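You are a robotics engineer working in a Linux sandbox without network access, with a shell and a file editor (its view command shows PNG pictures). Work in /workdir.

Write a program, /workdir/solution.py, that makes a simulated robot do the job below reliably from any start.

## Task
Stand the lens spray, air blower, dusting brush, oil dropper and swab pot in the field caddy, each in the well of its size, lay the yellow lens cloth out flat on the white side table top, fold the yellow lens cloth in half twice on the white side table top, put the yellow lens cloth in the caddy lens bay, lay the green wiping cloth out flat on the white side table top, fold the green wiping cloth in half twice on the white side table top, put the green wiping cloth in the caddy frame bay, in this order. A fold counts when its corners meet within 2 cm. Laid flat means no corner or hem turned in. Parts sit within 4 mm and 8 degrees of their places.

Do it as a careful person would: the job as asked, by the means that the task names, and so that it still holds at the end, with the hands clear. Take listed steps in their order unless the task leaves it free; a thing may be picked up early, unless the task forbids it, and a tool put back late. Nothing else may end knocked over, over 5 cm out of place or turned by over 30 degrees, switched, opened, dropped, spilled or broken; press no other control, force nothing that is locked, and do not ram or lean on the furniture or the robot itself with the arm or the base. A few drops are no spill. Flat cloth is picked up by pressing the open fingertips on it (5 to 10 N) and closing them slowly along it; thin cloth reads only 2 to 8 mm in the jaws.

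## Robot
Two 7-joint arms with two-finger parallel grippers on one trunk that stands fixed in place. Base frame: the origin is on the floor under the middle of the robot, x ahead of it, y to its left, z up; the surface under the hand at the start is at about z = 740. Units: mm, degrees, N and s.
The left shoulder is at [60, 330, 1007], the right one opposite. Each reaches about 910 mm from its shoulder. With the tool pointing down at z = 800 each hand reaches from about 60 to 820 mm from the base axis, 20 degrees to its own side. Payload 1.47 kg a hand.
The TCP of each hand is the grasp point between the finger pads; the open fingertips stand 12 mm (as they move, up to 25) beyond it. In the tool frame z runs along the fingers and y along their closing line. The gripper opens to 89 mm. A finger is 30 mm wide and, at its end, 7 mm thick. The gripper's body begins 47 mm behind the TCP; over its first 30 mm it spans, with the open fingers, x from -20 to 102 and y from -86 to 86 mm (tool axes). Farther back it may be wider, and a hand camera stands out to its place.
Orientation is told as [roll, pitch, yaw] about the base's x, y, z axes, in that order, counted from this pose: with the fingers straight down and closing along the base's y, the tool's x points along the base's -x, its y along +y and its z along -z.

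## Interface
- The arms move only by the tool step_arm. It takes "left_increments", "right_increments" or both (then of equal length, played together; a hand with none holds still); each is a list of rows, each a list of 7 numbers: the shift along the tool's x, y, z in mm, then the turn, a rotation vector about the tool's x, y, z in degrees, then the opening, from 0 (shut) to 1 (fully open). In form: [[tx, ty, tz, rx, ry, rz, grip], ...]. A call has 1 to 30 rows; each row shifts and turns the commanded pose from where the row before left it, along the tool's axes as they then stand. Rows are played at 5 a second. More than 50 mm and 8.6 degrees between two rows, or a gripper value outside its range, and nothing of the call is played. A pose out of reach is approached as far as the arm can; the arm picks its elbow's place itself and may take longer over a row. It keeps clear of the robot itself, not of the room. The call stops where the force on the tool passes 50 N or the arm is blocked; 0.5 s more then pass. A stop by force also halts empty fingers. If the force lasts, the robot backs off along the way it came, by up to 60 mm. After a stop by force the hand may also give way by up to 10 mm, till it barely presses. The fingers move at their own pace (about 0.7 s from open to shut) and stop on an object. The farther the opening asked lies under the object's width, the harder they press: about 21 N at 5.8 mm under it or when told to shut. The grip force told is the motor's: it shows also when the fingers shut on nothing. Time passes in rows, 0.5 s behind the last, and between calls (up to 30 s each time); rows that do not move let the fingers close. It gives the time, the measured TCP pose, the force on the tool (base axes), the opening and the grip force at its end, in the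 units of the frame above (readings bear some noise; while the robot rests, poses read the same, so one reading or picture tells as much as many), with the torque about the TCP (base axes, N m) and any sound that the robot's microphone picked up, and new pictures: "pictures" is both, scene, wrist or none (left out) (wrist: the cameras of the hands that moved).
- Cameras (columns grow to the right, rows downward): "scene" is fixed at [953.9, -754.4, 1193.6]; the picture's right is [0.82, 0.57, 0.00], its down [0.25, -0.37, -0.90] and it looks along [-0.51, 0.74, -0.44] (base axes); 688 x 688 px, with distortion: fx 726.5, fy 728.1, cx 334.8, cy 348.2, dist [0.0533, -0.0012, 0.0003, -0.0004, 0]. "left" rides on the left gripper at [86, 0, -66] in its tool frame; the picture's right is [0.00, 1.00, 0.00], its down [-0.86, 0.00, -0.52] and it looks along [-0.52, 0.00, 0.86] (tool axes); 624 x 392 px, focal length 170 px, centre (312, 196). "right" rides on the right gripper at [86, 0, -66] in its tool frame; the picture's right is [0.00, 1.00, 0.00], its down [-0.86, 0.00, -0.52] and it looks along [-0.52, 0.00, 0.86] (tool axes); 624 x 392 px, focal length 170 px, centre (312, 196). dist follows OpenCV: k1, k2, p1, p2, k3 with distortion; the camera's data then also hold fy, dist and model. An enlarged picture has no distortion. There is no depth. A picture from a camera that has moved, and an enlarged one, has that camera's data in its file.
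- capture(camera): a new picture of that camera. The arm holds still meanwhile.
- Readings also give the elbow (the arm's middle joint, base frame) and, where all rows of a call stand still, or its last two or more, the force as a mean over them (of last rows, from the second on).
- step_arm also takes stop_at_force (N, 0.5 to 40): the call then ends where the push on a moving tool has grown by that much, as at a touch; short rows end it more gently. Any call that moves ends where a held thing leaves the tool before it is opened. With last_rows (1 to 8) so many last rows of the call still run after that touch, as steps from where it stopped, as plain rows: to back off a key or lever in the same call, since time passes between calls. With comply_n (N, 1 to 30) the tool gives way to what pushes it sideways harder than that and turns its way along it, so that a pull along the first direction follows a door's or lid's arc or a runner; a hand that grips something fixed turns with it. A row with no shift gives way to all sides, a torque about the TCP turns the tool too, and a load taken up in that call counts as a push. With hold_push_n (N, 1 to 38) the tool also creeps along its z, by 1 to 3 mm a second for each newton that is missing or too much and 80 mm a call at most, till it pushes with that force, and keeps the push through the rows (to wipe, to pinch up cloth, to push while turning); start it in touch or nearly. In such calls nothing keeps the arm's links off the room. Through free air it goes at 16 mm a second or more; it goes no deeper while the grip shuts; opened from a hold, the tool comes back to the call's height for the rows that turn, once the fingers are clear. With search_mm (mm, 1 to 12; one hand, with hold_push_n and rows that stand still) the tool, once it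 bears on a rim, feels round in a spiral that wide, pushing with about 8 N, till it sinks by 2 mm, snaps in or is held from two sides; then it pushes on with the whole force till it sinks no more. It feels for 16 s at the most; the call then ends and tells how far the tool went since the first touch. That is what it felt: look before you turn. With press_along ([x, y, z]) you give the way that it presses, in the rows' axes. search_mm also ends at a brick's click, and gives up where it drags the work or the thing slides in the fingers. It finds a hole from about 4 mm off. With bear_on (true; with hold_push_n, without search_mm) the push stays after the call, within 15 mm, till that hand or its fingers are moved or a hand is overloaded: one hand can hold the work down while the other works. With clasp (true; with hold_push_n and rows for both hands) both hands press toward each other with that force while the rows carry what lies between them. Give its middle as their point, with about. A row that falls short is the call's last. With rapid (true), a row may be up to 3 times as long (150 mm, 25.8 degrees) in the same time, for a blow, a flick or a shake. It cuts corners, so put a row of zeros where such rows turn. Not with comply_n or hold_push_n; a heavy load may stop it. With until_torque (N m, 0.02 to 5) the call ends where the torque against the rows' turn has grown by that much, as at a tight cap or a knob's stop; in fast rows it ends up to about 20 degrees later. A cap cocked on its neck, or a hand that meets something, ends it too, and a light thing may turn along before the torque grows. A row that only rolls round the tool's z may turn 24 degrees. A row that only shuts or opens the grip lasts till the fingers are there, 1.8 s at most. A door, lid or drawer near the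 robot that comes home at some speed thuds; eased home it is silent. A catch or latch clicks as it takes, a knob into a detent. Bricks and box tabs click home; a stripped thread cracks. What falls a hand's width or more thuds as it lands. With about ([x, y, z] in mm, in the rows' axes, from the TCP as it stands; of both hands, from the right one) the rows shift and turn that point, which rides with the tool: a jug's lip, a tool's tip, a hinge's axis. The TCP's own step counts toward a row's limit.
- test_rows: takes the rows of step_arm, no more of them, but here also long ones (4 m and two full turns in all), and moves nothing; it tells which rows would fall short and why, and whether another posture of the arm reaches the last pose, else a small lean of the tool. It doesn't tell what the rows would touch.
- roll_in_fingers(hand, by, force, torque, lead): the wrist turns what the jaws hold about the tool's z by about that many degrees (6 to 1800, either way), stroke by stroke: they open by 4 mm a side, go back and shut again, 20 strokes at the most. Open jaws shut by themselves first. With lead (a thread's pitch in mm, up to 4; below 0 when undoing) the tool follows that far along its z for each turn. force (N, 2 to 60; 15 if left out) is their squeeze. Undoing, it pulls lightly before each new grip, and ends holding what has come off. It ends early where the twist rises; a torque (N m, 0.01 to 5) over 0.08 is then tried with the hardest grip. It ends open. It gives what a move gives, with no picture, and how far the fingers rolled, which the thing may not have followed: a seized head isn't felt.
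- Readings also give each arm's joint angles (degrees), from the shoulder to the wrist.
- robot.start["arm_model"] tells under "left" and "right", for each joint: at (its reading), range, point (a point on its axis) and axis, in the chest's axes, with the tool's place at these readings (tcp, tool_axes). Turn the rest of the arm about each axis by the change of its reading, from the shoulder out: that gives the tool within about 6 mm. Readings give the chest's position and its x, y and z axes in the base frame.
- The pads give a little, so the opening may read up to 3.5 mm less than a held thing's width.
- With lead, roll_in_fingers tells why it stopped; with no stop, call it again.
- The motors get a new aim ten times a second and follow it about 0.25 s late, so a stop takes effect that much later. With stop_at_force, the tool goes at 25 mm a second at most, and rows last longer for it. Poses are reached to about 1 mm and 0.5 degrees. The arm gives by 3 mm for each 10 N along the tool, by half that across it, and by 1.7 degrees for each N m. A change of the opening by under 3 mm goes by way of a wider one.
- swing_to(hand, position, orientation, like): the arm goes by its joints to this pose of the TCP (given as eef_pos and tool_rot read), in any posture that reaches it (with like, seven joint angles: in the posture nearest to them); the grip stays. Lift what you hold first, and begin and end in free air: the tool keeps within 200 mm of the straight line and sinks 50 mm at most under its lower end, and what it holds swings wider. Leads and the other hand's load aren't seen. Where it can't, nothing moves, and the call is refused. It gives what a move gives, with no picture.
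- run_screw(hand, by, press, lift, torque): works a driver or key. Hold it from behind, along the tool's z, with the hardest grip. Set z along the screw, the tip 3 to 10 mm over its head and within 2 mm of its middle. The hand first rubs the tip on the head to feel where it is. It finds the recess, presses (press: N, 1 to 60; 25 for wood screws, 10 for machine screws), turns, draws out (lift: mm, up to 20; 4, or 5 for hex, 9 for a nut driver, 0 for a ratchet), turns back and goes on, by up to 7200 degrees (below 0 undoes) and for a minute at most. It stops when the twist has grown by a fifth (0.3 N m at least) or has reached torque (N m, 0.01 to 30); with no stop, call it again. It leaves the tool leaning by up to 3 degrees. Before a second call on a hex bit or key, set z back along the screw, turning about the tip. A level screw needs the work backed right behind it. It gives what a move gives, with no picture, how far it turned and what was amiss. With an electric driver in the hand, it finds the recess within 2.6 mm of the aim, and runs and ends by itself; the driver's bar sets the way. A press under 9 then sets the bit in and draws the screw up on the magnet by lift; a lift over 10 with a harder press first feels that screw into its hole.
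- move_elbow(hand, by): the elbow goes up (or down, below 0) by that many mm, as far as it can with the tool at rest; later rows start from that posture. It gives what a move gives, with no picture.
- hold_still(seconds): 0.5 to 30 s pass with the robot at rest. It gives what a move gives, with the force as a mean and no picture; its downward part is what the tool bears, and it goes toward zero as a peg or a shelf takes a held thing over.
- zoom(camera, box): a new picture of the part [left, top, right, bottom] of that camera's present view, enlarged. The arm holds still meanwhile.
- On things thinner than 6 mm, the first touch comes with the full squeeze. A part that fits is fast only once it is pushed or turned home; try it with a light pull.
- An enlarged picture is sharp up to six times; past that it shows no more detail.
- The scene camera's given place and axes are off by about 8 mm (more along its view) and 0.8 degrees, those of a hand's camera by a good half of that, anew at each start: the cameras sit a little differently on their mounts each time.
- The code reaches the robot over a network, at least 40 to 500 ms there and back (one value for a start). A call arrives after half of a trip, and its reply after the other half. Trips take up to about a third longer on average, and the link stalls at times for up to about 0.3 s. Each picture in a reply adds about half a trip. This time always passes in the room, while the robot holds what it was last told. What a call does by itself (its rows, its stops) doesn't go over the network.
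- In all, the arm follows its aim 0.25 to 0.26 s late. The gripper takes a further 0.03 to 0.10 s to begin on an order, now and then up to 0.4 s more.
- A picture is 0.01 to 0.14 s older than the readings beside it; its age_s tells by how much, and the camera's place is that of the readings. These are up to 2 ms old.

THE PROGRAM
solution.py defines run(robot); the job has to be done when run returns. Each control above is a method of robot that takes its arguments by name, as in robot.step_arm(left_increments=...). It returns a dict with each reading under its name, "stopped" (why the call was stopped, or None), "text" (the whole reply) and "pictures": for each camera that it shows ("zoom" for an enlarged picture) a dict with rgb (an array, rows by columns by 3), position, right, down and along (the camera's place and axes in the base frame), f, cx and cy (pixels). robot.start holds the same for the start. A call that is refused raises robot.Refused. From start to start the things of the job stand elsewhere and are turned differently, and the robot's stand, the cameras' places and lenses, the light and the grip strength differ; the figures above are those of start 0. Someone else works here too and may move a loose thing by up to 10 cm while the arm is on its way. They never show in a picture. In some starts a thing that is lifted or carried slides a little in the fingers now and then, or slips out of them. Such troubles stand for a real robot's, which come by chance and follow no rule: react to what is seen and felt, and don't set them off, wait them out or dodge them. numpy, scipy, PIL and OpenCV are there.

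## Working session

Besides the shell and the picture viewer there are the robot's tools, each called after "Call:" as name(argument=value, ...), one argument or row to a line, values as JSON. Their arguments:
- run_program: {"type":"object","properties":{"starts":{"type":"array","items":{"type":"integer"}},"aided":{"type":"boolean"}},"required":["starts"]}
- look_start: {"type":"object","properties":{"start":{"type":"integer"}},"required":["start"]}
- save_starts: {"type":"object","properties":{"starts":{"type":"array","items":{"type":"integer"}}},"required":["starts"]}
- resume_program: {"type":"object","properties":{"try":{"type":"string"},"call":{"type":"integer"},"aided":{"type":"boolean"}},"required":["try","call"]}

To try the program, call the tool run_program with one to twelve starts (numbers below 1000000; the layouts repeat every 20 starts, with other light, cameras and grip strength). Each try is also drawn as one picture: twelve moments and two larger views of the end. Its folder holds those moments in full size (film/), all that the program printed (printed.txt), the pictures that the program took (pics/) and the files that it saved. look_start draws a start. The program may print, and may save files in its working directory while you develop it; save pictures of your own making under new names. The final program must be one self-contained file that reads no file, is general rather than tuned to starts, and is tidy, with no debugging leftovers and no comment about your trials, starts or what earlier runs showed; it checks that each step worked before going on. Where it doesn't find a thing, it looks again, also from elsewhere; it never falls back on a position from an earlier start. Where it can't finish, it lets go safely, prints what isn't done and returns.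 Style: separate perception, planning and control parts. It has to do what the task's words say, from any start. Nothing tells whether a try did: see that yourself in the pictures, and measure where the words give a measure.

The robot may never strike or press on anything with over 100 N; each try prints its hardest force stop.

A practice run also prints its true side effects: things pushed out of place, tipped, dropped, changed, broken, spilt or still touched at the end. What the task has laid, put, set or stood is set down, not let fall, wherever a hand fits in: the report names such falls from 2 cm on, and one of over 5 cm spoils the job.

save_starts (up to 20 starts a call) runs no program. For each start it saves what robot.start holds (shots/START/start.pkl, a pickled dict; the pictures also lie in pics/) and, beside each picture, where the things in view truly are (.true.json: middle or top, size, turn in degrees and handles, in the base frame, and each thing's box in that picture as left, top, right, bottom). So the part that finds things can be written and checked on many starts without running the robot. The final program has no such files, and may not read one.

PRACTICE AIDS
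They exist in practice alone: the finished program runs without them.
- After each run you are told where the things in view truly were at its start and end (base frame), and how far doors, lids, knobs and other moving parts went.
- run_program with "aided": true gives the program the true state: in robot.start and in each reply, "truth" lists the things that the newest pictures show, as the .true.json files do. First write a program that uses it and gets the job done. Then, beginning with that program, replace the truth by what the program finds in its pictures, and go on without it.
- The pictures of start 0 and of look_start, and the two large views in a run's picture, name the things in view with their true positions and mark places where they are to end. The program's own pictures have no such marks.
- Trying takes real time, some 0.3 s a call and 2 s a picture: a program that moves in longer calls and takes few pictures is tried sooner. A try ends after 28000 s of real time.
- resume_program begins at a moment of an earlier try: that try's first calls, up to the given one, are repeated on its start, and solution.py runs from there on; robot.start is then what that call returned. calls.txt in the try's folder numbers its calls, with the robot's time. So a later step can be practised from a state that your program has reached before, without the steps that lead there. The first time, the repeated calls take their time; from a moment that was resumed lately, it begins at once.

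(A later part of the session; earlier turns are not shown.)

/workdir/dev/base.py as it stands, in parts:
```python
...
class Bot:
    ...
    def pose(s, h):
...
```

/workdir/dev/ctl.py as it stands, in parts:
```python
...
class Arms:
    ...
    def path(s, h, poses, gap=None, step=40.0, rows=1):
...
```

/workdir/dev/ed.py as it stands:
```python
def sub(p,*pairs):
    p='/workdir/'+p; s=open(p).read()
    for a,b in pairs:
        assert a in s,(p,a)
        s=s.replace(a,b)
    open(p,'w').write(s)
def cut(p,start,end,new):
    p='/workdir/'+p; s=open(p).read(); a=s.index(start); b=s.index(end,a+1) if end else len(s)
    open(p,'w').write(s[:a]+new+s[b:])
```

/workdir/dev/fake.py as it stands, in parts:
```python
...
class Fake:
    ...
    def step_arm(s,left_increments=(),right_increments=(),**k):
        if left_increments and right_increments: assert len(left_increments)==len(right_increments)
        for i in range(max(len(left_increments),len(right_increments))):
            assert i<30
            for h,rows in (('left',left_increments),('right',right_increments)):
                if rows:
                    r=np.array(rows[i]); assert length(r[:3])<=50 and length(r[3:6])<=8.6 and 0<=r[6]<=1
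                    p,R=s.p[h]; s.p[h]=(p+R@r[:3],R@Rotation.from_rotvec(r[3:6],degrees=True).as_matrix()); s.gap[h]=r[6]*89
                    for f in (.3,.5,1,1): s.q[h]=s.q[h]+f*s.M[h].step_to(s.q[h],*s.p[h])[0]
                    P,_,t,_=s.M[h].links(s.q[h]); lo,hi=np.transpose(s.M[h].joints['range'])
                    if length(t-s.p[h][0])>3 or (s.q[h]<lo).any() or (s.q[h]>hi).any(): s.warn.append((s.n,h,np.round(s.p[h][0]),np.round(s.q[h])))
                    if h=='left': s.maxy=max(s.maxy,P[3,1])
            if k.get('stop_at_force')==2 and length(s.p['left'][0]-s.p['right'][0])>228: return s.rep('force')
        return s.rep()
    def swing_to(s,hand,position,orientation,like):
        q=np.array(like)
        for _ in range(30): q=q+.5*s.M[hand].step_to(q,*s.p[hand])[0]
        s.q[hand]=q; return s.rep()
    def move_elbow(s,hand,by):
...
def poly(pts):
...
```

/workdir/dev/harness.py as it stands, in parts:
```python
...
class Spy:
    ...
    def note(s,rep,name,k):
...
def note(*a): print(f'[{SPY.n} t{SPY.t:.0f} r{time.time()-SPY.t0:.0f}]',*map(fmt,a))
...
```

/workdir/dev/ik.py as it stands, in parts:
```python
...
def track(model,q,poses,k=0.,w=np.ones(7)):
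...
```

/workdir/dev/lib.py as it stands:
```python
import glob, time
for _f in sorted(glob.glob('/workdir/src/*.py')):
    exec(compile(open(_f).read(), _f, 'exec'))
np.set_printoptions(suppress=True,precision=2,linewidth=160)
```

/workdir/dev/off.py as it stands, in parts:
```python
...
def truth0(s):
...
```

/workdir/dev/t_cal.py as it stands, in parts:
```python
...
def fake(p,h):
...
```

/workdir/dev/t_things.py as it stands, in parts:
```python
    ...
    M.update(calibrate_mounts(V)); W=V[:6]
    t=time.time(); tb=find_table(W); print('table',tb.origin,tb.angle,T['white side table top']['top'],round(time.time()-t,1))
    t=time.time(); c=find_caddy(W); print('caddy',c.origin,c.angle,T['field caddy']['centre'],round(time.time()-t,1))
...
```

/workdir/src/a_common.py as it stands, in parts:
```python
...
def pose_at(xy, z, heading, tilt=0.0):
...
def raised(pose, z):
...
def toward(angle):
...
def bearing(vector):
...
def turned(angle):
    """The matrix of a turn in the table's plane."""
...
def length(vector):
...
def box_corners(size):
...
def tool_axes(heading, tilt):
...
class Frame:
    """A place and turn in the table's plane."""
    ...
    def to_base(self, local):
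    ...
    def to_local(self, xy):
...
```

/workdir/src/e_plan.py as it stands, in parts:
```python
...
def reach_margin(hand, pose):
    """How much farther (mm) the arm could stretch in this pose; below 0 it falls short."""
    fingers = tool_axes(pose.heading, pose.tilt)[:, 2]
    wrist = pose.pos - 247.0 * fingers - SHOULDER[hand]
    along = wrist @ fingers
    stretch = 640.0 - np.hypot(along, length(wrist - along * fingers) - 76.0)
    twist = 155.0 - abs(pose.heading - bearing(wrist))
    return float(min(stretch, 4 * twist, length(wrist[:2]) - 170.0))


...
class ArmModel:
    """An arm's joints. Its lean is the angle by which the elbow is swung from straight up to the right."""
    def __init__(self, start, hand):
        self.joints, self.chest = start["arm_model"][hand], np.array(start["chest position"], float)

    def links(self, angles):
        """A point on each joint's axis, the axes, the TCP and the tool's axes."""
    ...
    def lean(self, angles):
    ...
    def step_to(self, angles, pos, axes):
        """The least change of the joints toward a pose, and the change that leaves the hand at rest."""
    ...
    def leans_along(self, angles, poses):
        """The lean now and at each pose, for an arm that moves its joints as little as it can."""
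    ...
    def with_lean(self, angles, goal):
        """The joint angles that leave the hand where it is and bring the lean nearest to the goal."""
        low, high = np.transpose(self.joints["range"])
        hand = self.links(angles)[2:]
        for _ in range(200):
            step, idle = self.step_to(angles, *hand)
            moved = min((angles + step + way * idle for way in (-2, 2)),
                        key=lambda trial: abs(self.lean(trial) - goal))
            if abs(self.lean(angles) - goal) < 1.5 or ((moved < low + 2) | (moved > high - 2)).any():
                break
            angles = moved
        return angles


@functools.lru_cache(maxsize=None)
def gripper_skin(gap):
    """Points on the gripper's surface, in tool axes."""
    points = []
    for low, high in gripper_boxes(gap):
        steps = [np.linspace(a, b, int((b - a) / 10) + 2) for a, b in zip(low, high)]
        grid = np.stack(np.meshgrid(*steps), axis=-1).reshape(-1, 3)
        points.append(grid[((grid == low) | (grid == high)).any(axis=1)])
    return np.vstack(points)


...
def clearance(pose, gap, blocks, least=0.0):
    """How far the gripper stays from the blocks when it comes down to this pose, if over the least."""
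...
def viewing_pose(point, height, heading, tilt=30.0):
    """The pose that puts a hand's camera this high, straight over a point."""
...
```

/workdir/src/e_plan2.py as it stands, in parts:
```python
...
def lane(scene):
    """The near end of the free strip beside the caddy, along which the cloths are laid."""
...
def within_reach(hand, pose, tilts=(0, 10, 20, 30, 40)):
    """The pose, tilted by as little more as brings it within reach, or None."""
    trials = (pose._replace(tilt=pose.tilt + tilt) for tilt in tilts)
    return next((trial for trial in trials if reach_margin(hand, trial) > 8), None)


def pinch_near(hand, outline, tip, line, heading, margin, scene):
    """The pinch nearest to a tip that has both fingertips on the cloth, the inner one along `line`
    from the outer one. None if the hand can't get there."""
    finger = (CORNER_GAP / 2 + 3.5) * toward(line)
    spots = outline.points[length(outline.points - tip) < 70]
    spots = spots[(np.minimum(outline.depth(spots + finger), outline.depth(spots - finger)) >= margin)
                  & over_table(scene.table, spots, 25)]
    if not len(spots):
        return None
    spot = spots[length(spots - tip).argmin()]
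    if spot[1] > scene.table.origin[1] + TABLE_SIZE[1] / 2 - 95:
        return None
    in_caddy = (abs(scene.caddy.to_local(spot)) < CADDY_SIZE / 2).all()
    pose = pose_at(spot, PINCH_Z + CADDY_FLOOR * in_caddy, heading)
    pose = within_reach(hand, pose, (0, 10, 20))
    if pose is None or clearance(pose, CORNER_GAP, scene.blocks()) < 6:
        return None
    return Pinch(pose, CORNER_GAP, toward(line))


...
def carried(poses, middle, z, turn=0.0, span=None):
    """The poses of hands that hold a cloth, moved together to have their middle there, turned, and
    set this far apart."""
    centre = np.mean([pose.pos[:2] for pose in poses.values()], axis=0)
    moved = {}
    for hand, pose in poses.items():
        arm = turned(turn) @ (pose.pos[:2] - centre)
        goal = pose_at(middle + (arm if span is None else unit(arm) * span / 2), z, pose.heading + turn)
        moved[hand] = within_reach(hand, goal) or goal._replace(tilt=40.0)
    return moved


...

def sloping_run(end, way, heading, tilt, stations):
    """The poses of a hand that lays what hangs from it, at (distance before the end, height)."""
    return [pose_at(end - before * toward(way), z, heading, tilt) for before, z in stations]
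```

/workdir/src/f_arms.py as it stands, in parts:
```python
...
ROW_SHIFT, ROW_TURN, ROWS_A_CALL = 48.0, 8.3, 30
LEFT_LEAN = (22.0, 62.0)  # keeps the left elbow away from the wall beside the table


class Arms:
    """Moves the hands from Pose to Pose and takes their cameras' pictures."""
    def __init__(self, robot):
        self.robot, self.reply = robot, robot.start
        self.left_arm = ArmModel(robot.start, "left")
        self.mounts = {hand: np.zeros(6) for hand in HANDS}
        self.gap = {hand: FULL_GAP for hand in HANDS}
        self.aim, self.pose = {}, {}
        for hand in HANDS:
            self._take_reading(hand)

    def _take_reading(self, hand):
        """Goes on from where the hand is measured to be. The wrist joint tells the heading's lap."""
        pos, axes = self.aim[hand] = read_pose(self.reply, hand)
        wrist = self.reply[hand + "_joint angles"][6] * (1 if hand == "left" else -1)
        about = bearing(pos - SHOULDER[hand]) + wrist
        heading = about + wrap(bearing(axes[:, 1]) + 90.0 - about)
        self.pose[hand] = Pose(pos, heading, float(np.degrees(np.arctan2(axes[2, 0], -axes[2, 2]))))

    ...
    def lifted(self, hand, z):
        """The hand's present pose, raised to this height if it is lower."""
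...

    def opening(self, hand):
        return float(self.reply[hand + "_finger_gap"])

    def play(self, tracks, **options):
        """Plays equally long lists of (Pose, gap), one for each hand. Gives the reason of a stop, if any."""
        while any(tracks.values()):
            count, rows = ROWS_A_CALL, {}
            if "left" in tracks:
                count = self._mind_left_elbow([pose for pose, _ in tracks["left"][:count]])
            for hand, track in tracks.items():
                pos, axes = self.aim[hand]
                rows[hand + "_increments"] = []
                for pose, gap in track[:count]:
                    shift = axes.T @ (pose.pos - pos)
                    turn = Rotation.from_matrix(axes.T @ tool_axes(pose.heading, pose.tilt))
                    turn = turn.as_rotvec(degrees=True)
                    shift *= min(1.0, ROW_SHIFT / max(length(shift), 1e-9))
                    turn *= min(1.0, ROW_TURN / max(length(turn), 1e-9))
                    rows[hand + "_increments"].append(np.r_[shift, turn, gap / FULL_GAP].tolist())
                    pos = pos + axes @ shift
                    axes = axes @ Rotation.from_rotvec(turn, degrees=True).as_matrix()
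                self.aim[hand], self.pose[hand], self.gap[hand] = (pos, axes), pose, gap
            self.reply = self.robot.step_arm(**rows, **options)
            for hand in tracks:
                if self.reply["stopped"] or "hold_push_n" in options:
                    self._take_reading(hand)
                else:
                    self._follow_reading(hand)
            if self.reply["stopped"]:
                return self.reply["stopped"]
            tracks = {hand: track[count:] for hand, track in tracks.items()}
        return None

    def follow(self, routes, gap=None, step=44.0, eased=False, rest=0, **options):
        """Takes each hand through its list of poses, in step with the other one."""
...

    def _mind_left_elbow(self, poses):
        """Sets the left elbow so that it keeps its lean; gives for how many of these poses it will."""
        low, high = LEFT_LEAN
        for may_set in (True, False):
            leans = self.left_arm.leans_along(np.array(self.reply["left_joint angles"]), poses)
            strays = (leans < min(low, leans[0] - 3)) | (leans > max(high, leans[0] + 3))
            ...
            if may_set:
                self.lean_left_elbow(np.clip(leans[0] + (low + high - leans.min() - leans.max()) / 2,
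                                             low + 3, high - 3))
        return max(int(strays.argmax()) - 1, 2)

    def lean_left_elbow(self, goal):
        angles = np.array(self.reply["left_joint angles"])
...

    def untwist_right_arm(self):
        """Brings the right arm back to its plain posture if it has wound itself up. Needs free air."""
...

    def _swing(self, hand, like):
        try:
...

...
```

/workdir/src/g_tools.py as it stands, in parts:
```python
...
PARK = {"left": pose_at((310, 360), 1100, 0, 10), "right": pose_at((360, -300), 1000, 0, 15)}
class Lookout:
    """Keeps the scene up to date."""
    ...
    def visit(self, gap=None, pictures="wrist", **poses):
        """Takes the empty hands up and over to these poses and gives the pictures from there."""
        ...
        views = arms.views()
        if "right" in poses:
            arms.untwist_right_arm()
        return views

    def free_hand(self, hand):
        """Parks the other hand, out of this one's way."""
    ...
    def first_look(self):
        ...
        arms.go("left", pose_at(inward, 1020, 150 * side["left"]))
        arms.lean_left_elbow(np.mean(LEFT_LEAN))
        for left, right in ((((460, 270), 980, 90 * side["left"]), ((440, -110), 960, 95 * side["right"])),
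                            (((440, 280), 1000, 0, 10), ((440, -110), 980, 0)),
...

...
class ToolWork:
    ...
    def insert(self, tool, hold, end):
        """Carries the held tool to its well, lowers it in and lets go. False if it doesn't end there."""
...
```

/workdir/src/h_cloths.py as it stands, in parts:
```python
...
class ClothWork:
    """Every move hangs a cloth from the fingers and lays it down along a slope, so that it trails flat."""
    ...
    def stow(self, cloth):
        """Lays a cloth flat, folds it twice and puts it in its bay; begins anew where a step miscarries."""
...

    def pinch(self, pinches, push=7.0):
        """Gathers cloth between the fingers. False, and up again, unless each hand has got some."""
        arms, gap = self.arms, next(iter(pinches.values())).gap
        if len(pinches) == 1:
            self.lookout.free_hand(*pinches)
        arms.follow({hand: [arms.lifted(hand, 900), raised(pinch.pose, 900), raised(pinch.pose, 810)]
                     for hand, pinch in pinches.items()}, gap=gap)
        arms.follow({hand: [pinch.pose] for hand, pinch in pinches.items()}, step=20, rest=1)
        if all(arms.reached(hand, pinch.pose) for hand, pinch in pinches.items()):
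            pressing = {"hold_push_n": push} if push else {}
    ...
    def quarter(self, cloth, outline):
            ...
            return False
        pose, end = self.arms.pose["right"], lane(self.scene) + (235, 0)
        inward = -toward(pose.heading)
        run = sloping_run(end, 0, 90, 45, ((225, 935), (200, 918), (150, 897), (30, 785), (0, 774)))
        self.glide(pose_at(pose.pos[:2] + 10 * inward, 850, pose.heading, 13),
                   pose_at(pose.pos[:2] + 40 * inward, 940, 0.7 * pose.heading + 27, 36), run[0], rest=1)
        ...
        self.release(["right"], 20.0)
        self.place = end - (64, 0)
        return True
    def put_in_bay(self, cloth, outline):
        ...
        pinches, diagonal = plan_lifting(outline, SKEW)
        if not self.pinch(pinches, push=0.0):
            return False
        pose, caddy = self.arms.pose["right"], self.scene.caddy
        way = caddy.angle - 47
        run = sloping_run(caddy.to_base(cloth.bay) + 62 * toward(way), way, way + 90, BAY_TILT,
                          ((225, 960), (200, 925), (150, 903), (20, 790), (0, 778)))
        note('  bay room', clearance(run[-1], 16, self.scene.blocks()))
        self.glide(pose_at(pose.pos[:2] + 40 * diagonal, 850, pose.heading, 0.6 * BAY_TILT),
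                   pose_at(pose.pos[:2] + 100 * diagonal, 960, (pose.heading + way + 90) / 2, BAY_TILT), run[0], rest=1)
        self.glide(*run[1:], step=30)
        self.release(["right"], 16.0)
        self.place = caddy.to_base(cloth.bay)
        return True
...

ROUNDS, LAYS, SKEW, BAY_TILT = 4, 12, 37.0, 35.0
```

```bash
cd /workdir; cat > /tmp/t7.py <<'E'
import sys; sys.path.insert(0,'/workdir/dev')
from fake import *
R=Fake(8); M=R.M['right']; print(np.round(M.joints['range']))
for j4 in (20,60,120,150,160,170,175,180):
    q=np.array([0,0,0,j4,0,70,0.]); P,A,t,T=M.links(q); print(j4,length(P[4]-P[0]),length(P[5]-P[0]),np.round(P[5]-P[0]), np.round(t-247*T[:,2]-P[5]))
E
python3 /tmp/t7.py
```

```text
[[-175.  175.]
 [-116.  118.]
 [-175.  175.]
 [  -3.  181.]
 [-175.  175.]
 [ -95.  178.]
 [-175.  175.]]
20 648.604076709503 648.6040767095028 [ 97.  -0. 641.] [-0. -0. 76.]
60 615.3732859321765 615.3732859321764 [310.  -0. 531.] [49. -0. 58.]
120 431.4399663459367 431.4399663459367 [388.  -0. 189.] [ 75.  -0. -13.]
150 293.03174407925684 293.03174407925684 [291.  -0.  35.] [ 58.  -0. -49.]
160 242.53409148703696 242.53409148703702 [243.  -0.  -2.] [ 49.  -0. -58.]
170 190.8650962880188 190.86509628801878 [188.  -0. -31.] [ 38.  -0. -66.]
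175 164.91179092778322 164.91179092778327 [160.  -0. -41.] [ 32.  -0. -69.]
180 139.16934681613887 139.1693468161389 [130.  -0. -50.] [ 26.  -0. -71.]
```

```bash
cd /workdir; cat > /tmp/e1.py <<'E'
import sys; sys.path.insert(0,'/workdir/dev')
from ed import *
sub('src/e_plan.py',("""    stretch = 640.0 - np.hypot(along, length(wrist - along * fingers) - 76.0)
    twist = 155.0 - abs(pose.heading - bearing(wrist))
    return float(min(stretch, 4 * twist, length(wrist[:2]) - 170.0))""",
"""    stretch = np.hypot(along, length(wrist - along * fingers) - 76.0)
    twist = 155.0 - abs(pose.heading - bearing(wrist))
    return float(min(640.0 - stretch, stretch - 160.0, 4 * twist, length(wrist[:2]) - 170.0))"""))
cut('src/e_plan2.py','def sloping_run',None,'''def sloping_run(end, way, tilt, stations):
    """The poses of a hand that lays what hangs from it, at (distance before the end, height)."""
    return [pose_at(end - before * toward(way), z, way + 90, tilt) for before, z in stations]


def plan_quarter_run(scene):
    """The run that lays the quartered cloth in the lane, where the right hand can take it up again."""
    end = lane(scene) + (235, 0)
    while reach_margin("right", pose_at(end + (25, 15), 850, 50)) < 15:
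        end -= (5, 0)
    return sloping_run(end, 0, 45, ((225, 935), (200, 918), (150, 897), (30, 785), (0, 774)))


def plan_bay_run(scene, cloth):
    """The run that lays the quartered cloth along one of its bay's diagonals."""
    runs = [sloping_run(scene.caddy.to_base(cloth.bay) + 62 * toward(way), way, BAY_TILT,
                        ((225, 960), (200, 925), (150, 903), (20, 790), (0, 778)))
            for way in scene.caddy.angle - np.array([47, 133])]
    return max(runs, key=lambda run: min(15, *(reach_margin("right", pose) for pose in run)))
''')
sub('src/h_cloths.py',
("""        pose, end = self.arms.pose["right"], lane(self.scene) + (235, 0)
        inward = -toward(pose.heading)
        run = sloping_run(end, 0, 90, 45, ((225, 935), (200, 918), (150, 897), (30, 785), (0, 774)))
""","""        pose, run = self.arms.pose["right"], plan_quarter_run(self.scene)
        inward = -toward(pose.heading)
"""),
("self.place = end - (64, 0)","self.place = run[-1].pos[:2] - (64, 0)"),
("""        pose, caddy = self.arms.pose["right"], self.scene.caddy
        way = caddy.angle - 47
        run = sloping_run(caddy.to_base(cloth.bay) + 62 * toward(way), way, way + 90, BAY_TILT,
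                          ((225, 960), (200, 925), (150, 903), (20, 790), (0, 778)))
""","""        pose, run = self.arms.pose["right"], plan_bay_run(self.scene, cloth)
"""),
("(pose.heading + way + 90) / 2","(pose.heading + run[0].heading) / 2"),
("self.place = caddy.to_base(cloth.bay)","self.place = self.scene.caddy.to_base(cloth.bay)"),
("""        arms.follow({hand: [arms.lifted(hand, 900), raised(pinch.pose, 900), raised(pinch.pose, 810)]
                     for hand, pinch in pinches.items()}, gap=gap)
""","""        arms.follow({hand: [arms.lifted(hand, 900), within_reach(hand, raised(pinch.pose, 900)),
                            raised(pinch.pose, 810)] for hand, pinch in pinches.items()}, gap=gap)
"""))
sub('src/e_plan2.py',
('''    """The pose, tilted by as little more as brings it within reach, or None."""
    trials = (pose._replace(tilt=pose.tilt + tilt) for tilt in tilts)
    return next((trial for trial in trials if reach_margin(hand, trial) > 8), None)
''','''    """The pose, tilted by as little more as brings it within reach, or else nearest to that."""
    return max((pose._replace(tilt=pose.tilt + tilt) for tilt in tilts),
               key=lambda trial: min(reach_margin(hand, trial), 8))
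'''),
("    if pose is None or clearance(pose","    if reach_margin(hand, pose) < 8 or clearance(pose"),
("within_reach(hand, goal) or goal._replace(tilt=40.0)","within_reach(hand, goal)"))
E
python3 /tmp/e1.py; python3 /tmp/t6.py
```

```text
1 [660.  98.] calls 127 max elbow y 244 450 [(59, 'right', array([654.,  86., 810.]), array([ 32.,  67.,   8.,  38.,  -7.,  75., -26.]))] [(120, 'right', array([654.,  86., 783.]), array([ 35.,  83.,  -1.,  14.,   1.,  83., -28.]))]
4 [560. 198.] calls 132 max elbow y 236 9 [(66, 'right', array([ 403., -109.,  939.]), array([   5.,   -6.,   27.,  126., -176.,  -31.,  178.]))] [(66, 'right', array([321., -77., 950.]), array([   9.,    5.,   44.,  115., -194.,  -56.,  240.]))]
5 [560.  98.] calls 126 max elbow y 235 68 [(90, 'right', array([ 587.,  -12., 1035.]), array([ 179.,  -41., -123.,   63.,  -33.,   91.,   47.]))] [(121, 'right', array([529.,  93., 797.]), array([ 180.,  -54., -126.,   91.,  -49.,   54.,    6.]))]
8 [510.  99.] calls 131 max elbow y 349 0 [] []
10 [510. 148.] calls 133 max elbow y 235 0 [] []
14 [610. 148.] calls 127 max elbow y 316 0 [] []
18 [610.  99.] calls 128 max elbow y 348 2 [(61, 'right', array([457.,  50., 960.]), array([-69.,  -9., 115., 133.,  47.,  14., -45.]))] [(61, 'right', array([427.,  25., 960.]), array([-95.,  14., 135., 144., -24.,  10.,  11.]))]
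```

```bash
cd /workdir; cat > /tmp/t6.py <<'E'
import sys; sys.path.insert(0,'/workdir/dev')
from fake import *
verbose=len(sys.argv)>1
for n in ([int(a) for a in sys.argv[1:]] or (0,1,4,5,6,8,10,14,18)):
    R=Fake(n); lib.note=(lambda *a:print(R.n,*a)) if verbose else lambda *a:None
    if verbose:
        rep=R.rep
        def rp(*a):
            r=rep(*a); print(R.n,'R',np.round(R.p['right'][0]),np.round(R.q['right']),' L',np.round(R.p['left'][0]),np.round(r['left_elbow'][1])); return r
        R.rep=rp
    T=truth0(n); arms=Arms(R); lo=Lookout(arms); sc=lo.scene; tb=np.array(T['white side table top']['top'][:2]); sc.table=Frame(tb,0); sc.caddy=Frame(tb+(-22,-275),0); sc.seated=set(TOOLS)
    side={h:np.sign(arms.pose[h].heading) for h in HANDS}
    arms.go("left", pose_at((500,280), 1020, 150*side['left'])); arms.lean_left_elbow(42); R.maxy=0; lo.visit(left=pose_at((460,270),980,0),right=pose_at((440,-110),980,0))
    near=lane(sc); w=ClothWork(arms,lo)
    for c,h in zip(CLOTHS,((-143,215),(5,224))):
        sc.heaps[c]=Block(Frame(tb+h,0),0,0,0)
        seq=[poly(tb+h+np.array([[-80,20],[0,60],[70,30],[60,-50],[-20,-50]])),poly(near+np.array([[30,170],[190,110],[275,-105],[70,-30]])),
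             poly(near+np.array([[55,125],[260,125],[300,80],[300,-80],[260,-125],[55,-125]])),poly(near+(115,0)+box_corners(247)),poly(near+(140,0)+box_corners((124,247))),
             poly(plan_quarter_run(sc)[-1].pos[:2]+(-65,9)+box_corners(124)@turned(55).T),poly(sc.caddy.to_base(c.bay)+box_corners(124))]
        def look(cloth,place):
            by=sc.caddy.to_local(place)[1]<91; hand,other=HANDS[::-1] if by else HANDS; lo.visit(None,'none',**{hand:viewing_pose(place,290 if by else 370,0,10),other:PARK[other]}); return seq.pop(0)
        lo.cloth_outline=look; w.stow(c)
    print(n,tb,'calls',R.n,'max elbow y',round(R.maxy),len(R.warn),R.warn[:1],R.warn[-1:])
E
python3 /tmp/t6.py 5 | grep -v -E "SEEN|pinched|release" | awk 'NR>50 && NR<125' | cut -c1-120 | uniq -f1
```

```text
41 R [350. -33. 900.] [ 53.  -5.  -7. 135.  -1.  51. -44.]  L [350. 185. 900.] 150.0
42 R [510. -34. 770.] [ 42.  30.  -9. 112.   8.  39. -62.]  L [510. 185. 770.] 108.0
43 R [510. -33. 770.] [ 42.  30.  -9. 112.   8.  39. -62.]  L [510. 185. 770.] 108.0
44 R [510. -33. 820.] [ 43.  24. -10. 111.   6.  45. -61.]  L [510. 185. 820.] 120.0
45 R [ 360. -300. 1000.] [ 18. -49.  -9. 155. -11.  60.  15.]  L [ 377.   76. 1030.] 215.0
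45 STEP halve True True
45   lean 42.788332192083786 52.420944432979354 51.94044609850172
46 R [ 360. -300. 1000.] [ 18. -49.  -9. 155. -11.  60.  15.]  L [ 377.   76. 1030.] 193.0
47 R [ 360. -300. 1000.] [ 18. -49.  -9. 155. -11.  60.  15.]  L [ 310.  360. 1100.] 213.0
48 R [496.  76. 810.] [35. 35. 10. 96. -7. 50. 48.]  L [ 310.  360. 1100.] 213.0
49 R [496.  76. 772.] [35. 39.  9. 97. -8. 46. 48.]  L [ 310.  360. 1100.] 213.0
52 R [320.  76. 935.] [  65.   -9.  -12.  143.   74.   25. -101.]  L [ 310.  360. 1100.] 213.0
53 R [545.  76. 774.] [  47.   41.  -19.  103.   86.   47. -124.]  L [ 310.  360. 1100.] 213.0
55 R [545.  76. 824.] [  49.   35.  -21.  105.   81.   48. -118.]  L [ 310.  360. 1100.] 213.0
56 R [ 360. -300. 1000.] [ 11. -49.  -3. 155.  -6.  59.  11.]  L [ 408.   76. 1030.] 199.0
56 STEP quarter True True
57 R [ 360. -300. 1000.] [ 11. -49.  -3. 155.  -6.  59.  11.]  L [ 310.  360. 1100.] 214.0
58 R [559.  86. 810.] [ 35.  45.   8.  78.  -6.  57. -20.]  L [ 310.  360. 1100.] 214.0
59 R [559.  86. 769.] [ 35.  49.   7.  78.  -7.  53. -20.]  L [ 310.  360. 1100.] 214.0
60 R [542.  95. 769.] [ 36.  47.   7.  81.  -7.  52. -18.]  L [ 310.  360. 1100.] 214.0
60   bay room 7.134982473019207
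61 R [505. -58. 960.] [ 59.   9. -15. 113. -37.  62. 106.]  L [ 310.  360. 1100.] 214.0
62 R [ 352. -222.  778.] [ 54.  -4. -19. 161. -71.  38. 142.]  L [ 310.  360. 1100.] 214.0
64 R [ 352. -222.  828.] [ 56. -16. -18. 163. -62.  46. 130.]  L [ 310.  360. 1100.] 214.0
65 R [ 321. -177.  950.] [ 73. -49. -34. 154. -36.  66.  62.]  L [ 310.  360. 1100.] 214.0
65 STEP put_in_bay True True
65   lean 25.307664960329042 47.77269129981557 47.521024736924346
66 R [ 321. -177.  950.] [ 73. -49. -34. 154. -36.  66.  62.]  L [ 310.  360. 1100.] 140.0
67 R [ 360. -300. 1000.] [ 61. -65. -37. 151. -44.  78.  45.]  L [ 492.  322. 1030.] 195.0
67   single left [485. 342.]
68 R [ 360. -300. 1000.] [ 61. -65. -37. 151. -44.  78.  45.]  L [522. 334. 810.] 150.0
69 R [ 360. -300. 1000.] [ 61. -65. -37. 151. -44.  78.  45.]  L [522. 334. 772.] 146.0
71 R [ 360. -300. 1000.] [ 61. -65. -37. 151. -44.  78.  45.]  L [534. 331. 772.] 146.0
72 R [ 360. -300. 1000.] [ 61. -65. -37. 151. -44.  78.  45.]  L [ 330.  266. 1130.] 147.0
73 R [ 360. -300. 1000.] [ 61. -65. -37. 151. -44.  78.  45.]  L [580. -24. 772.] 69.0
75 R [ 360. -300. 1000.] [ 61. -65. -37. 151. -44.  78.  45.]  L [580. -24. 822.] 75.0
76 R [ 360. -300. 1000.] [ 61. -65. -37. 151. -44.  78.  45.]  L [ 382.  121. 1030.] 170.0
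76   pair [340. 246.] [380.  46.] 3.580534207306759
77 R [388.  67. 810.] [ 94.  29. -46. 116.  29.  46.  19.]  L [355. 216. 810.] 168.0
78 R [388.  67. 772.] [ 91.  34. -42. 116.  34.  42.  16.]  L [355. 216. 772.] 169.0
80 R [386.  79. 772.] [ 91.  35. -42. 115.  34.  43.  17.]  L [357. 204. 772.] 167.0
81 R [ 605.   12. 1040.] [ 68.  37. -54.  69.  26.  78.  20.]  L [ 605.  140. 1040.] 176.0
82 R [ 605.  -38. 1040.] [ 61.  37. -53.  67.  28.  86.  15.]  L [ 605.  190. 1040.] 188.0
82   span 128.61663597450988 222.76318549256587 -12.70791546418323 [-1.  0.]
83 R [310. -35. 770.] [108.  14. -55. 145.  25.  29.  33.]  L [310. 187. 770.] 200.0
84 R [310. -48. 770.] [109.  12. -57. 148.  23.  28.  33.]  L [310. 200. 770.] 201.0
85 R [310. -48. 820.] [118.  -7. -71. 147. -11.  36.  58.]  L [310. 200. 820.] 200.0
86 R [ 360. -300. 1000.] [ 69. -71. -40. 150. -49.  84.  50.]  L [ 352.   76. 1030.] 184.0
86   pair [365. 201.] [365. -49.] 5.315210751605546
87 R [373. -24. 810.] [ 159.  -22. -114.  133.  -32.   41.   67.]  L [373. 176. 810.] 187.0
88 R [373. -24. 772.] [ 166.  -27. -123.  133.  -39.   38.   73.]  L [373. 176. 772.] 184.0
90 R [373. -12. 772.] [ 168.  -29. -124.  131.  -40.   39.   74.]  L [373. 164. 772.] 180.0
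91 R [ 605.  -12. 1040.] [ 183.  -44. -125.   55.  -35.   95.   45.]  L [ 605.  164. 1040.] 185.0
92 R [ 605.  -38. 1040.] [ 177.  -41. -124.   61.  -33.   92.   44.]  L [ 605.  190. 1040.] 191.0
92   span 175.99999999999963 222.87500000000003 1.1368683772161603e-13 [-1.  0.]
93 R [310. -35. 770.] [ 160.  -20. -115.  144.  -36.   32.   76.]  L [310. 187. 770.] 207.0
94 R [310. -48. 770.] [ 156.  -19. -112.  147.  -35.   31.   74.]  L [310. 200. 770.] 208.0
95 R [310. -48. 820.] [129. -16. -83. 146. -25.  39.  67.]  L [310. 200. 820.] 205.0
96 R [ 360. -300. 1000.] [ 72. -73. -41. 150. -51.  87.  52.]  L [ 352.   76. 1030.] 189.0
97 R [425. -33. 810.] [146. -62. -95. 122. -69.  72.  -7.]  L [425. 186. 810.] 86.0
98 R [425. -33. 772.] [ 148.  -65. -100.  122.  -73.   68.   -5.]  L [425. 186. 772.] 78.0
100   lean 55.22655328509815 38.51540074201738 39.81272980374946
101 R [425. -33. 772.] [ 148.  -65. -100.  122.  -73.   68.   -5.]  L [425. 186. 772.] 119.0
102 R [350. -33. 900.] [138. -57. -77. 130. -57.  78.  -2.]  L [350. 185. 900.] 150.0
```

View /workdir/start0/pics/000_scene.png

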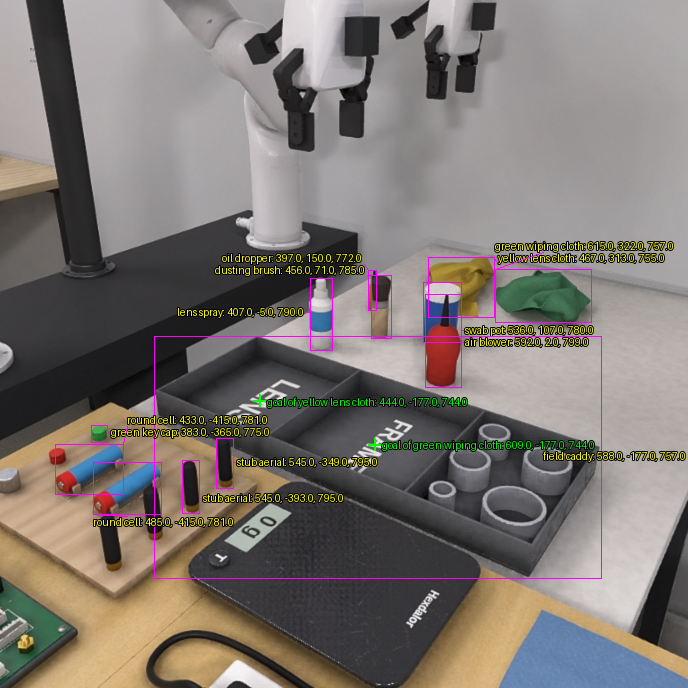

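```bash
cd /workdir; cp -r src /tmp/src_bak1; cat > /tmp/e2.py <<'E'
import sys; sys.path.insert(0,'/workdir/dev')
from ed import *
sub('src/f_arms.py',
("LEFT_LEAN = (22.0, 62.0)  # keeps the left elbow away from the wall beside the table\n",
"""
# Both elbows lean to the right. That keeps the left one off the wall, and the shoulders unwound.
LEANS = {"left": (22.0, 62.0), "right": (18.0, 58.0)}
"""),
('self.left_arm = ArmModel(robot.start, "left")','self.models = {hand: ArmModel(robot.start, hand) for hand in HANDS}'),
("""            if "left" in tracks:
                count = self._mind_left_elbow([pose for pose, _ in tracks["left"][:count]])
""","""            for hand, track in tracks.items():
                count = min(count, self._mind_elbow(hand, [pose for pose, _ in track[:ROWS_A_CALL]]))
"""))
cut('src/f_arms.py','    def _mind_left_elbow','    def _swing','''    def joints(self, hand):
        return np.array(self.reply[hand + "_joint angles"], float)

    def _mind_elbow(self, hand, poses):
        """Sets an elbow so that it keeps its lean; gives for how many of these poses it will."""
        (low, high), model = LEANS[hand], self.models[hand]
        for may_set in (True, False):
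            angles = self.joints(hand)
            leans = model.leans_along(angles, poses)
            strays = (leans < min(low, leans[0] - 3)) | (leans > max(high, leans[0] + 3))
            if not strays.any() or leans[0] < 10:
                return len(poses)
            goal = np.clip(leans[0] + (low + high - leans.min() - leans.max()) / 2, low + 3, high - 3)
            if may_set and abs(goal - leans[0]) > 4:
                note('  lean', hand, leans[0], goal)
                elbows = [model.links(each)[0][3] for each in (angles, model.with_lean(angles, goal))]
                self.reply = self.robot.move_elbow(hand=hand, by=float(elbows[1][2] - elbows[0][2]))
        return max(int(strays.argmax()) - 1, 2)

    def unwind(self, hand):
        """Brings an arm to its plain posture if it isn't in it. Needs free air."""
        angles, model = self.joints(hand), self.models[hand]
        if model.lean(angles) < 12 or min(angles[1], angles[5]) < 5 or abs(angles[4]) > 120:
            note('  unwind', hand, angles, model.lean(angles))
            self._swing(hand, model.plain_posture(self.pose[hand], np.mean(LEANS[hand])))

''')
sub('src/e_plan.py',
("        self.joints, self.chest = start[\"arm_model\"][hand], np.array(start[\"chest position\"], float)\n",
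 "        self.hand, self.joints = hand, start[\"arm_model\"][hand]\n        self.chest = np.array(start[\"chest position\"], float)\n"),
("""        return angles


@functools""",'''        return angles

    def plain_posture(self, pose, lean):
        """Joint angles for a pose, with shoulder and wrist unwound and the elbow at this lean."""
        ahead = bearing(pose.pos - SHOULDER[self.hand])
        roll = (pose.heading - ahead) * (1 if self.hand == "left" else -1)
        angles = np.array([ahead - 65, 40, 65, 115, -35, 65, roll])
        for _ in range(20):
            angles = angles + 0.4 * self.step_to(angles, pose.pos, tool_axes(*pose[1:]))[0]
        return self.with_lean(angles, lean)


@functools'''))
sub('src/g_tools.py',
("""        if "right" in poses:
            arms.untwist_right_arm()
""","""        for hand in poses:
            arms.unwind(hand)
"""),
("        arms.lean_left_elbow(np.mean(LEFT_LEAN))\n","        for hand in HANDS:\n            arms.unwind(hand)\n"))
E
python3 /tmp/e2.py; cat > /tmp/t7.py <<'E'
import sys; sys.path.insert(0,'/workdir/dev')
from fake import *
for n in range(20):
    R=Fake(n); print(n,{h:(np.round(R.q[h]),round(R.M[h].lean(R.q[h])),np.round(R.p[h][0])) for h in HANDS})
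for h in HANDS:
  M=R.M[h]
  for p in (PARK[h],pose_at((500,SHOULDER[h][1]*.6),1020,150),pose_at((500,SHOULDER[h][1]*.6),1020,-150),pose_at((600,0),950,0,30)):
    q=M.plain_posture(p,40); print(h,p,np.round(q),M.lean(q),M.links(q)[2]-p.pos)
E
python3 /tmp/t7.py
```

```text
0 {'left': (array([-61., -39.,  43., 126.,  26.,  85., 152.]), 38, array([ 409.,  344., 1051.])), 'right': (array([  30.,    0.,    4.,  104.,    0.,   76., -146.]), 0, array([ 459.,  -62., 1046.]))}
1 {'left': (array([-58., -34.,  50., 127.,  26.,  78., 160.]), 33, array([ 436.,  308., 1018.])), 'right': (array([  27.,   -2.,    5.,  106.,    0.,   77., -148.]), 0, array([ 455.,  -82., 1051.]))}
2 {'left': (array([ -3.,  -0.,  -2., 108.,   0.,  72., 175.]), 0, array([ 536.,  367., 1018.])), 'right': (array([  37.,   -7.,   -8.,  113.,   -1.,   74., -150.]), 1, array([ 448., -117., 1036.]))}
3 {'left': (array([  23.,  -18.,   -8.,  126.,   -2.,   72., -164.]), -3, array([ 437.,  238., 1020.])), 'right': (array([  83.,  -18.,  -50.,  114.,  -14.,   78., -142.]), 18, array([ 440., -144., 1052.]))}
4 {'left': (array([-60., -24.,  42., 130.,  17.,  69., 153.]), 20, array([437., 412., 992.])), 'right': (array([  23.,   19.,   18.,   89.,   -6.,   73., -139.]), 6, array([510.,  14., 997.]))}
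5 {'left': (array([-55., -18.,  43., 122.,  12.,  72., 163.]), 15, array([ 470.,  378., 1018.])), 'right': (array([  28.,   -0.,    5.,  106.,    0.,   74., -146.]), 0, array([ 458.,  -65., 1032.]))}
6 {'left': (array([-71., -32.,  40., 118.,  20.,  88., 144.]), 31, array([ 408.,  430., 1088.])), 'right': (array([  29.,    1.,    5.,  107.,   -0.,   72., -146.]), 0, array([ 459.,  -58., 1017.]))}
7 {'left': (array([-31., -28.,  22., 122.,  10.,  84., 168.]), 15, array([ 409.,  344., 1080.])), 'right': (array([  50.,  -17.,  -12.,  116.,   -4.,   80., -141.]), 5, array([ 378., -100., 1075.]))}
8 {'left': (array([  20.,  -22.,   -7.,  127.,   -2.,   74., -166.]), -3, array([ 420.,  253., 1035.])), 'right': (array([  37.,  -12.,    2.,  111.,    0.,   81., -142.]), 0, array([ 386.,  -68., 1079.]))}
9 {'left': (array([-44., -35.,  38., 125.,  20.,  84., 166.]), 31, array([ 405.,  288., 1063.])), 'right': (array([  30.,    2.,    5.,  107.,   -0.,   72., -145.]), 0, array([ 460.,  -54., 1017.]))}
10 {'left': (array([-71., -30.,  47., 121.,  22.,  81., 148.]), 30, array([ 436.,  407., 1048.])), 'right': (array([  26.,    3.,    9.,  109.,   -1.,   68., -144.]), 1, array([460., -45., 990.]))}
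11 {'left': (array([-58., -25.,  46., 116.,  18.,  83., 163.]), 25, array([ 457.,  336., 1072.])), 'right': (array([  30.,   -5.,   -0.,  114.,   -0.,   71., -150.]), 0, array([ 451., -105., 1017.]))}
12 {'left': (array([  69.,   67., -119.,  109.,   57.,  108.,  129.]), 84, array([ 492.,  364., 1040.])), 'right': (array([  28.,   -1.,    5.,  105.,    0.,   75., -147.]), 0, array([ 457.,  -69., 1042.]))}
13 {'left': (array([-79., -31.,  53., 112.,  24.,  88., 148.]), 35, array([ 453.,  399., 1084.])), 'right': (array([  31.,   11.,   11.,   97.,   -2.,   73., -138.]), 2, array([ 462.,   16., 1010.]))}
14 {'left': (array([-26., -11.,  11., 112.,   2.,  79., 164.]), 3, array([ 471.,  430., 1067.])), 'right': (array([  25.,    4.,   11.,  107.,   -1.,   70., -144.]), 1, array([ 461.,  -41., 1004.]))}
15 {'left': (array([-59., -27.,  38., 121.,  16.,  82., 154.]), 23, array([ 428.,  400., 1062.])), 'right': (array([  25.,    6.,   13.,   95.,   -1.,   80., -142.]), 2, array([ 462.,  -21., 1063.]))}
16 {'left': (array([-81., -22.,  55., 111.,  18.,  83., 149.]), 25, array([ 466.,  439., 1075.])), 'right': (array([  30.,    2.,    5.,  103.,   -0.,   75., -145.]), 0, array([ 460.,  -49., 1039.]))}
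17 {'left': (array([-88., -15.,  70., 102.,  14.,  84., 160.]), 19, array([ 512.,  396., 1087.])), 'right': (array([  43.,  -13.,   -4.,  115.,   -1.,   78., -141.]), 1, array([ 384.,  -77., 1064.]))}
18 {'left': (array([  18.,  -20.,   -9.,  125.,   -3.,   75., -170.]), -4, array([ 432.,  284., 1040.])), 'right': (array([  46.,  -14.,   -7.,  116.,   -2.,   78., -141.]), 2, array([ 382.,  -85., 1063.]))}
19 {'left': (array([  16.,  -28.,   -2.,  129.,   -1.,   79., -166.]), -1, array([ 388.,  252., 1055.])), 'right': (array([  30.,   -4.,    0.,  115.,    0.,   69., -150.]), 0, array([ 452.,  -99., 1004.]))}
left Pose(pos=array([ 310.,  360., 1100.]), heading=0.0, tilt=10.0) [-205.   54.  189.  138.   11.   86.  -19.] 19.330057563606534 [ 0.    0.01 -0.02]
left Pose(pos=array([ 500.,  198., 1020.]), heading=150.0, tilt=0.0) [-86.  13. 109. 112. -13.  73. 177.] -14.777017770918285 [-0.01  0.01 -0.01]
left Pose(pos=array([ 500.,  198., 1020.]), heading=-150.0, tilt=0.0) [-156.    4.  173.  112.   -0.   71. -133.] -0.5266215173414901 [-0.01  0.01 -0.02]
left Pose(pos=array([600.,   0., 950.]), heading=0.0, tilt=30.0) [-85. -40. 110. 106.  34.  35.  15.] 38.54487750836084 [-0.04 -0.06  0.06]
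right Pose(pos=array([ 360., -300., 1000.]), heading=0.0, tilt=15.0) [-135.   56.  151.  153.  -33.   68.   35.] 39.35962503737915 [ 0.03 -0.01 -0.06]
right Pose(pos=array([ 500., -198., 1020.]), heading=150.0, tilt=0.0) [ -70.   33.  104.  110.  -32.   80. -108.] 39.36575740424534 [ 0.05 -0.01 -0.06]
right Pose(pos=array([ 500., -198., 1020.]), heading=-150.0, tilt=0.0) [-81.  17. 106. 112. -17.  74. 181.] 20.140341584281884 [-0.   -0.   -0.01]
right Pose(pos=array([600.,   0., 950.]), heading=0.0, tilt=30.0) [-21.  39.  72. 103. -72.  59.  77.] 39.25851561836466 [ 0.06 -0.05  0.12]
```

```bash
cd /workdir; cp /tmp/src_bak1/*.py src/; cat > /tmp/e2.py <<'E'
import sys; sys.path.insert(0,'/workdir/dev')
from ed import *
sub('src/f_arms.py',
('self.left_arm = ArmModel(robot.start, "left")','self.models = {hand: ArmModel(robot.start, hand) for hand in HANDS}'),
('self.left_arm.leans_along(np.array(self.reply["left_joint angles"]), poses)','self.models["left"].leans_along(self.joints("left"), poses)'),
("""                self.lean_left_elbow(np.clip(leans[0] + (low + high - leans.min() - leans.max()) / 2,
                                             low + 3, high - 3))""","""                self.lean_elbow("left", np.clip(leans[0] + (low + high - leans.min() - leans.max()) / 2,
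                                                low + 3, high - 3))"""),
("""    def opening(self""","""    def joints(self, hand):
        return np.array(self.reply[hand + "_joint angles"], float)

    def opening(self"""),
('self.reply[hand + "_joint angles"][6] *','self.joints(hand)[6] *'))
cut('src/f_arms.py','    def lean_left_elbow','    def _swing','''    def lean_elbow(self, hand, goal):
        model, angles = self.models[hand], self.joints(hand)
        lean, wanted = model.lean(angles), model.with_lean(angles, goal)
        note('  lean', hand, lean, goal, model.lean(wanted))
        if lean < 10:
            self._swing(hand, wanted)
        elif abs(lean - model.lean(wanted)) > 4:
            elbows = [model.links(each)[0][3] for each in (angles, wanted)]
            self.reply = self.robot.move_elbow(hand=hand, by=float(elbows[1][2] - elbows[0][2]))

    def untwist_right_arm(self):
        """Brings the right arm back to its plain posture if it has begun to wind up. Needs free air."""
        angles, pose = self.joints("right"), self.pose["right"]
        ahead = bearing(pose.pos - SHOULDER["right"])
        if abs(self.models["right"].lean(angles)) > 12 or max(abs(angles[2]), abs(angles[4])) > 70:
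            note('  untwist', angles)
            self._swing("right", np.array([ahead, 0, 0, 120, 0, 70, ahead - pose.heading]))

''')
sub('src/g_tools.py',("arms.lean_left_elbow(np","arms.lean_elbow(\"left\", np"))
sub('src/h_cloths.py',
("""    def pinch(self, pinches, push=7.0):
        \"\"\"Gathers cloth between the fingers. False, and up again, unless each hand has got some.\"\"\"
        arms, gap = self.arms, next(iter(pinches.values())).gap
        if len(pinches) == 1:
            self.lookout.free_hand(*pinches)
        arms.follow({hand: [arms.lifted(hand, 900), within_reach(hand, raised(pinch.pose, 900)),
                            raised(pinch.pose, 810)] for hand, pinch in pinches.items()}, gap=gap)
        arms.follow({hand: [pinch.pose] for hand, pinch in pinches.items()}, step=20, rest=1)
""","""    def pinch(self, pinches, push=7.0, lean=0.0):
        \"\"\"Gathers cloth between the fingers. False, and up again, unless each hand has got some.\"\"\"
        arms, gap = self.arms, next(iter(pinches.values())).gap
        if len(pinches) == 1:
            self.lookout.free_hand(*pinches)
        arms.follow({hand: [arms.lifted(hand, 900), within_reach(hand, raised(pinch.pose, 900))]
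                     for hand, pinch in pinches.items()}, gap=gap)
        if lean:
            arms.lean_elbow("right", lean)
        arms.follow({hand: [raised(pinch.pose, 810), raised(pinch.pose, 790), pinch.pose]
                     for hand, pinch in pinches.items()}, rest=1)
"""),
("self.pinch(pinches, push=0.0)","self.pinch(pinches, push=0.0, lean=BAY_LEAN)"),
("ROUNDS, LAYS, SKEW, BAY_TILT = 4, 12, 37.0, 35.0","ROUNDS, LAYS, SKEW, BAY_TILT, BAY_LEAN = 4, 12, 37.0, 35.0, 30.0"))
sub('dev/fake.py',("""        q=np.array(like)
        for _ in range(30): q=q+.5*s.M[hand].step_to(q,*s.p[hand])[0]
""","""        q=np.array(like,float)
        for _ in range(60):
            st,idle=s.M[hand].step_to(q,*s.p[hand]); q=q+.5*st+.3*idle*(idle@(np.array(like)-q))
        for _ in range(5): q=q+s.M[hand].step_to(q,*s.p[hand])[0]
"""),("if h=='left': s.maxy","if h=='right': s.j6=min(getattr(s,'j6',99),s.q[h][5])\n                    if h=='left': s.maxy"))
E
python3 /tmp/e2.py; sed -i 's/arms.lean_left_elbow(42)/arms.lean_elbow("left",42)/; s/,len(R.warn)/,"j6",round(R.j6),len(R.warn)/' /tmp/t6.py; python3 /tmp/t6.py
```

```text
0 [610.  98.] calls 132 max elbow y 235 j6 -18 0 [] []
1 [660.  98.] calls 130 max elbow y 244 j6 -13 0 [] []
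4 [560. 198.] calls 135 max elbow y 242 j6 -55 9 [(67, 'right', array([ 403., -109.,  939.]), array([  39.,   -5.,   -4.,  126., -184.,  -31.,  187.]))] [(67, 'right', array([321., -77., 950.]), array([  43.,    4.,    7.,  115., -190.,  -55.,  236.]))]
5 [560.  98.] calls 130 max elbow y 235 j6 -5 0 [] []
6 [560. 148.] calls 135 max elbow y 235 j6 -7 0 [] []
8 [510.  99.] calls 135 max elbow y 225 j6 -11 0 [] []
10 [510. 148.] calls 135 max elbow y 235 j6 -3 0 [] []
14 [610. 148.] calls 130 max elbow y 236 j6 -3 0 [] []
18 [610.  99.] calls 135 max elbow y 232 j6 -18 2 [(58, 'right', array([516., -39., 955.]), array([-67.,   1.,  97., 131.,  44.,  25., -69.]))] [(123, 'right', array([516., -39., 955.]), array([-67.,   1.,  97., 131.,  44.,  25., -69.]))]
```

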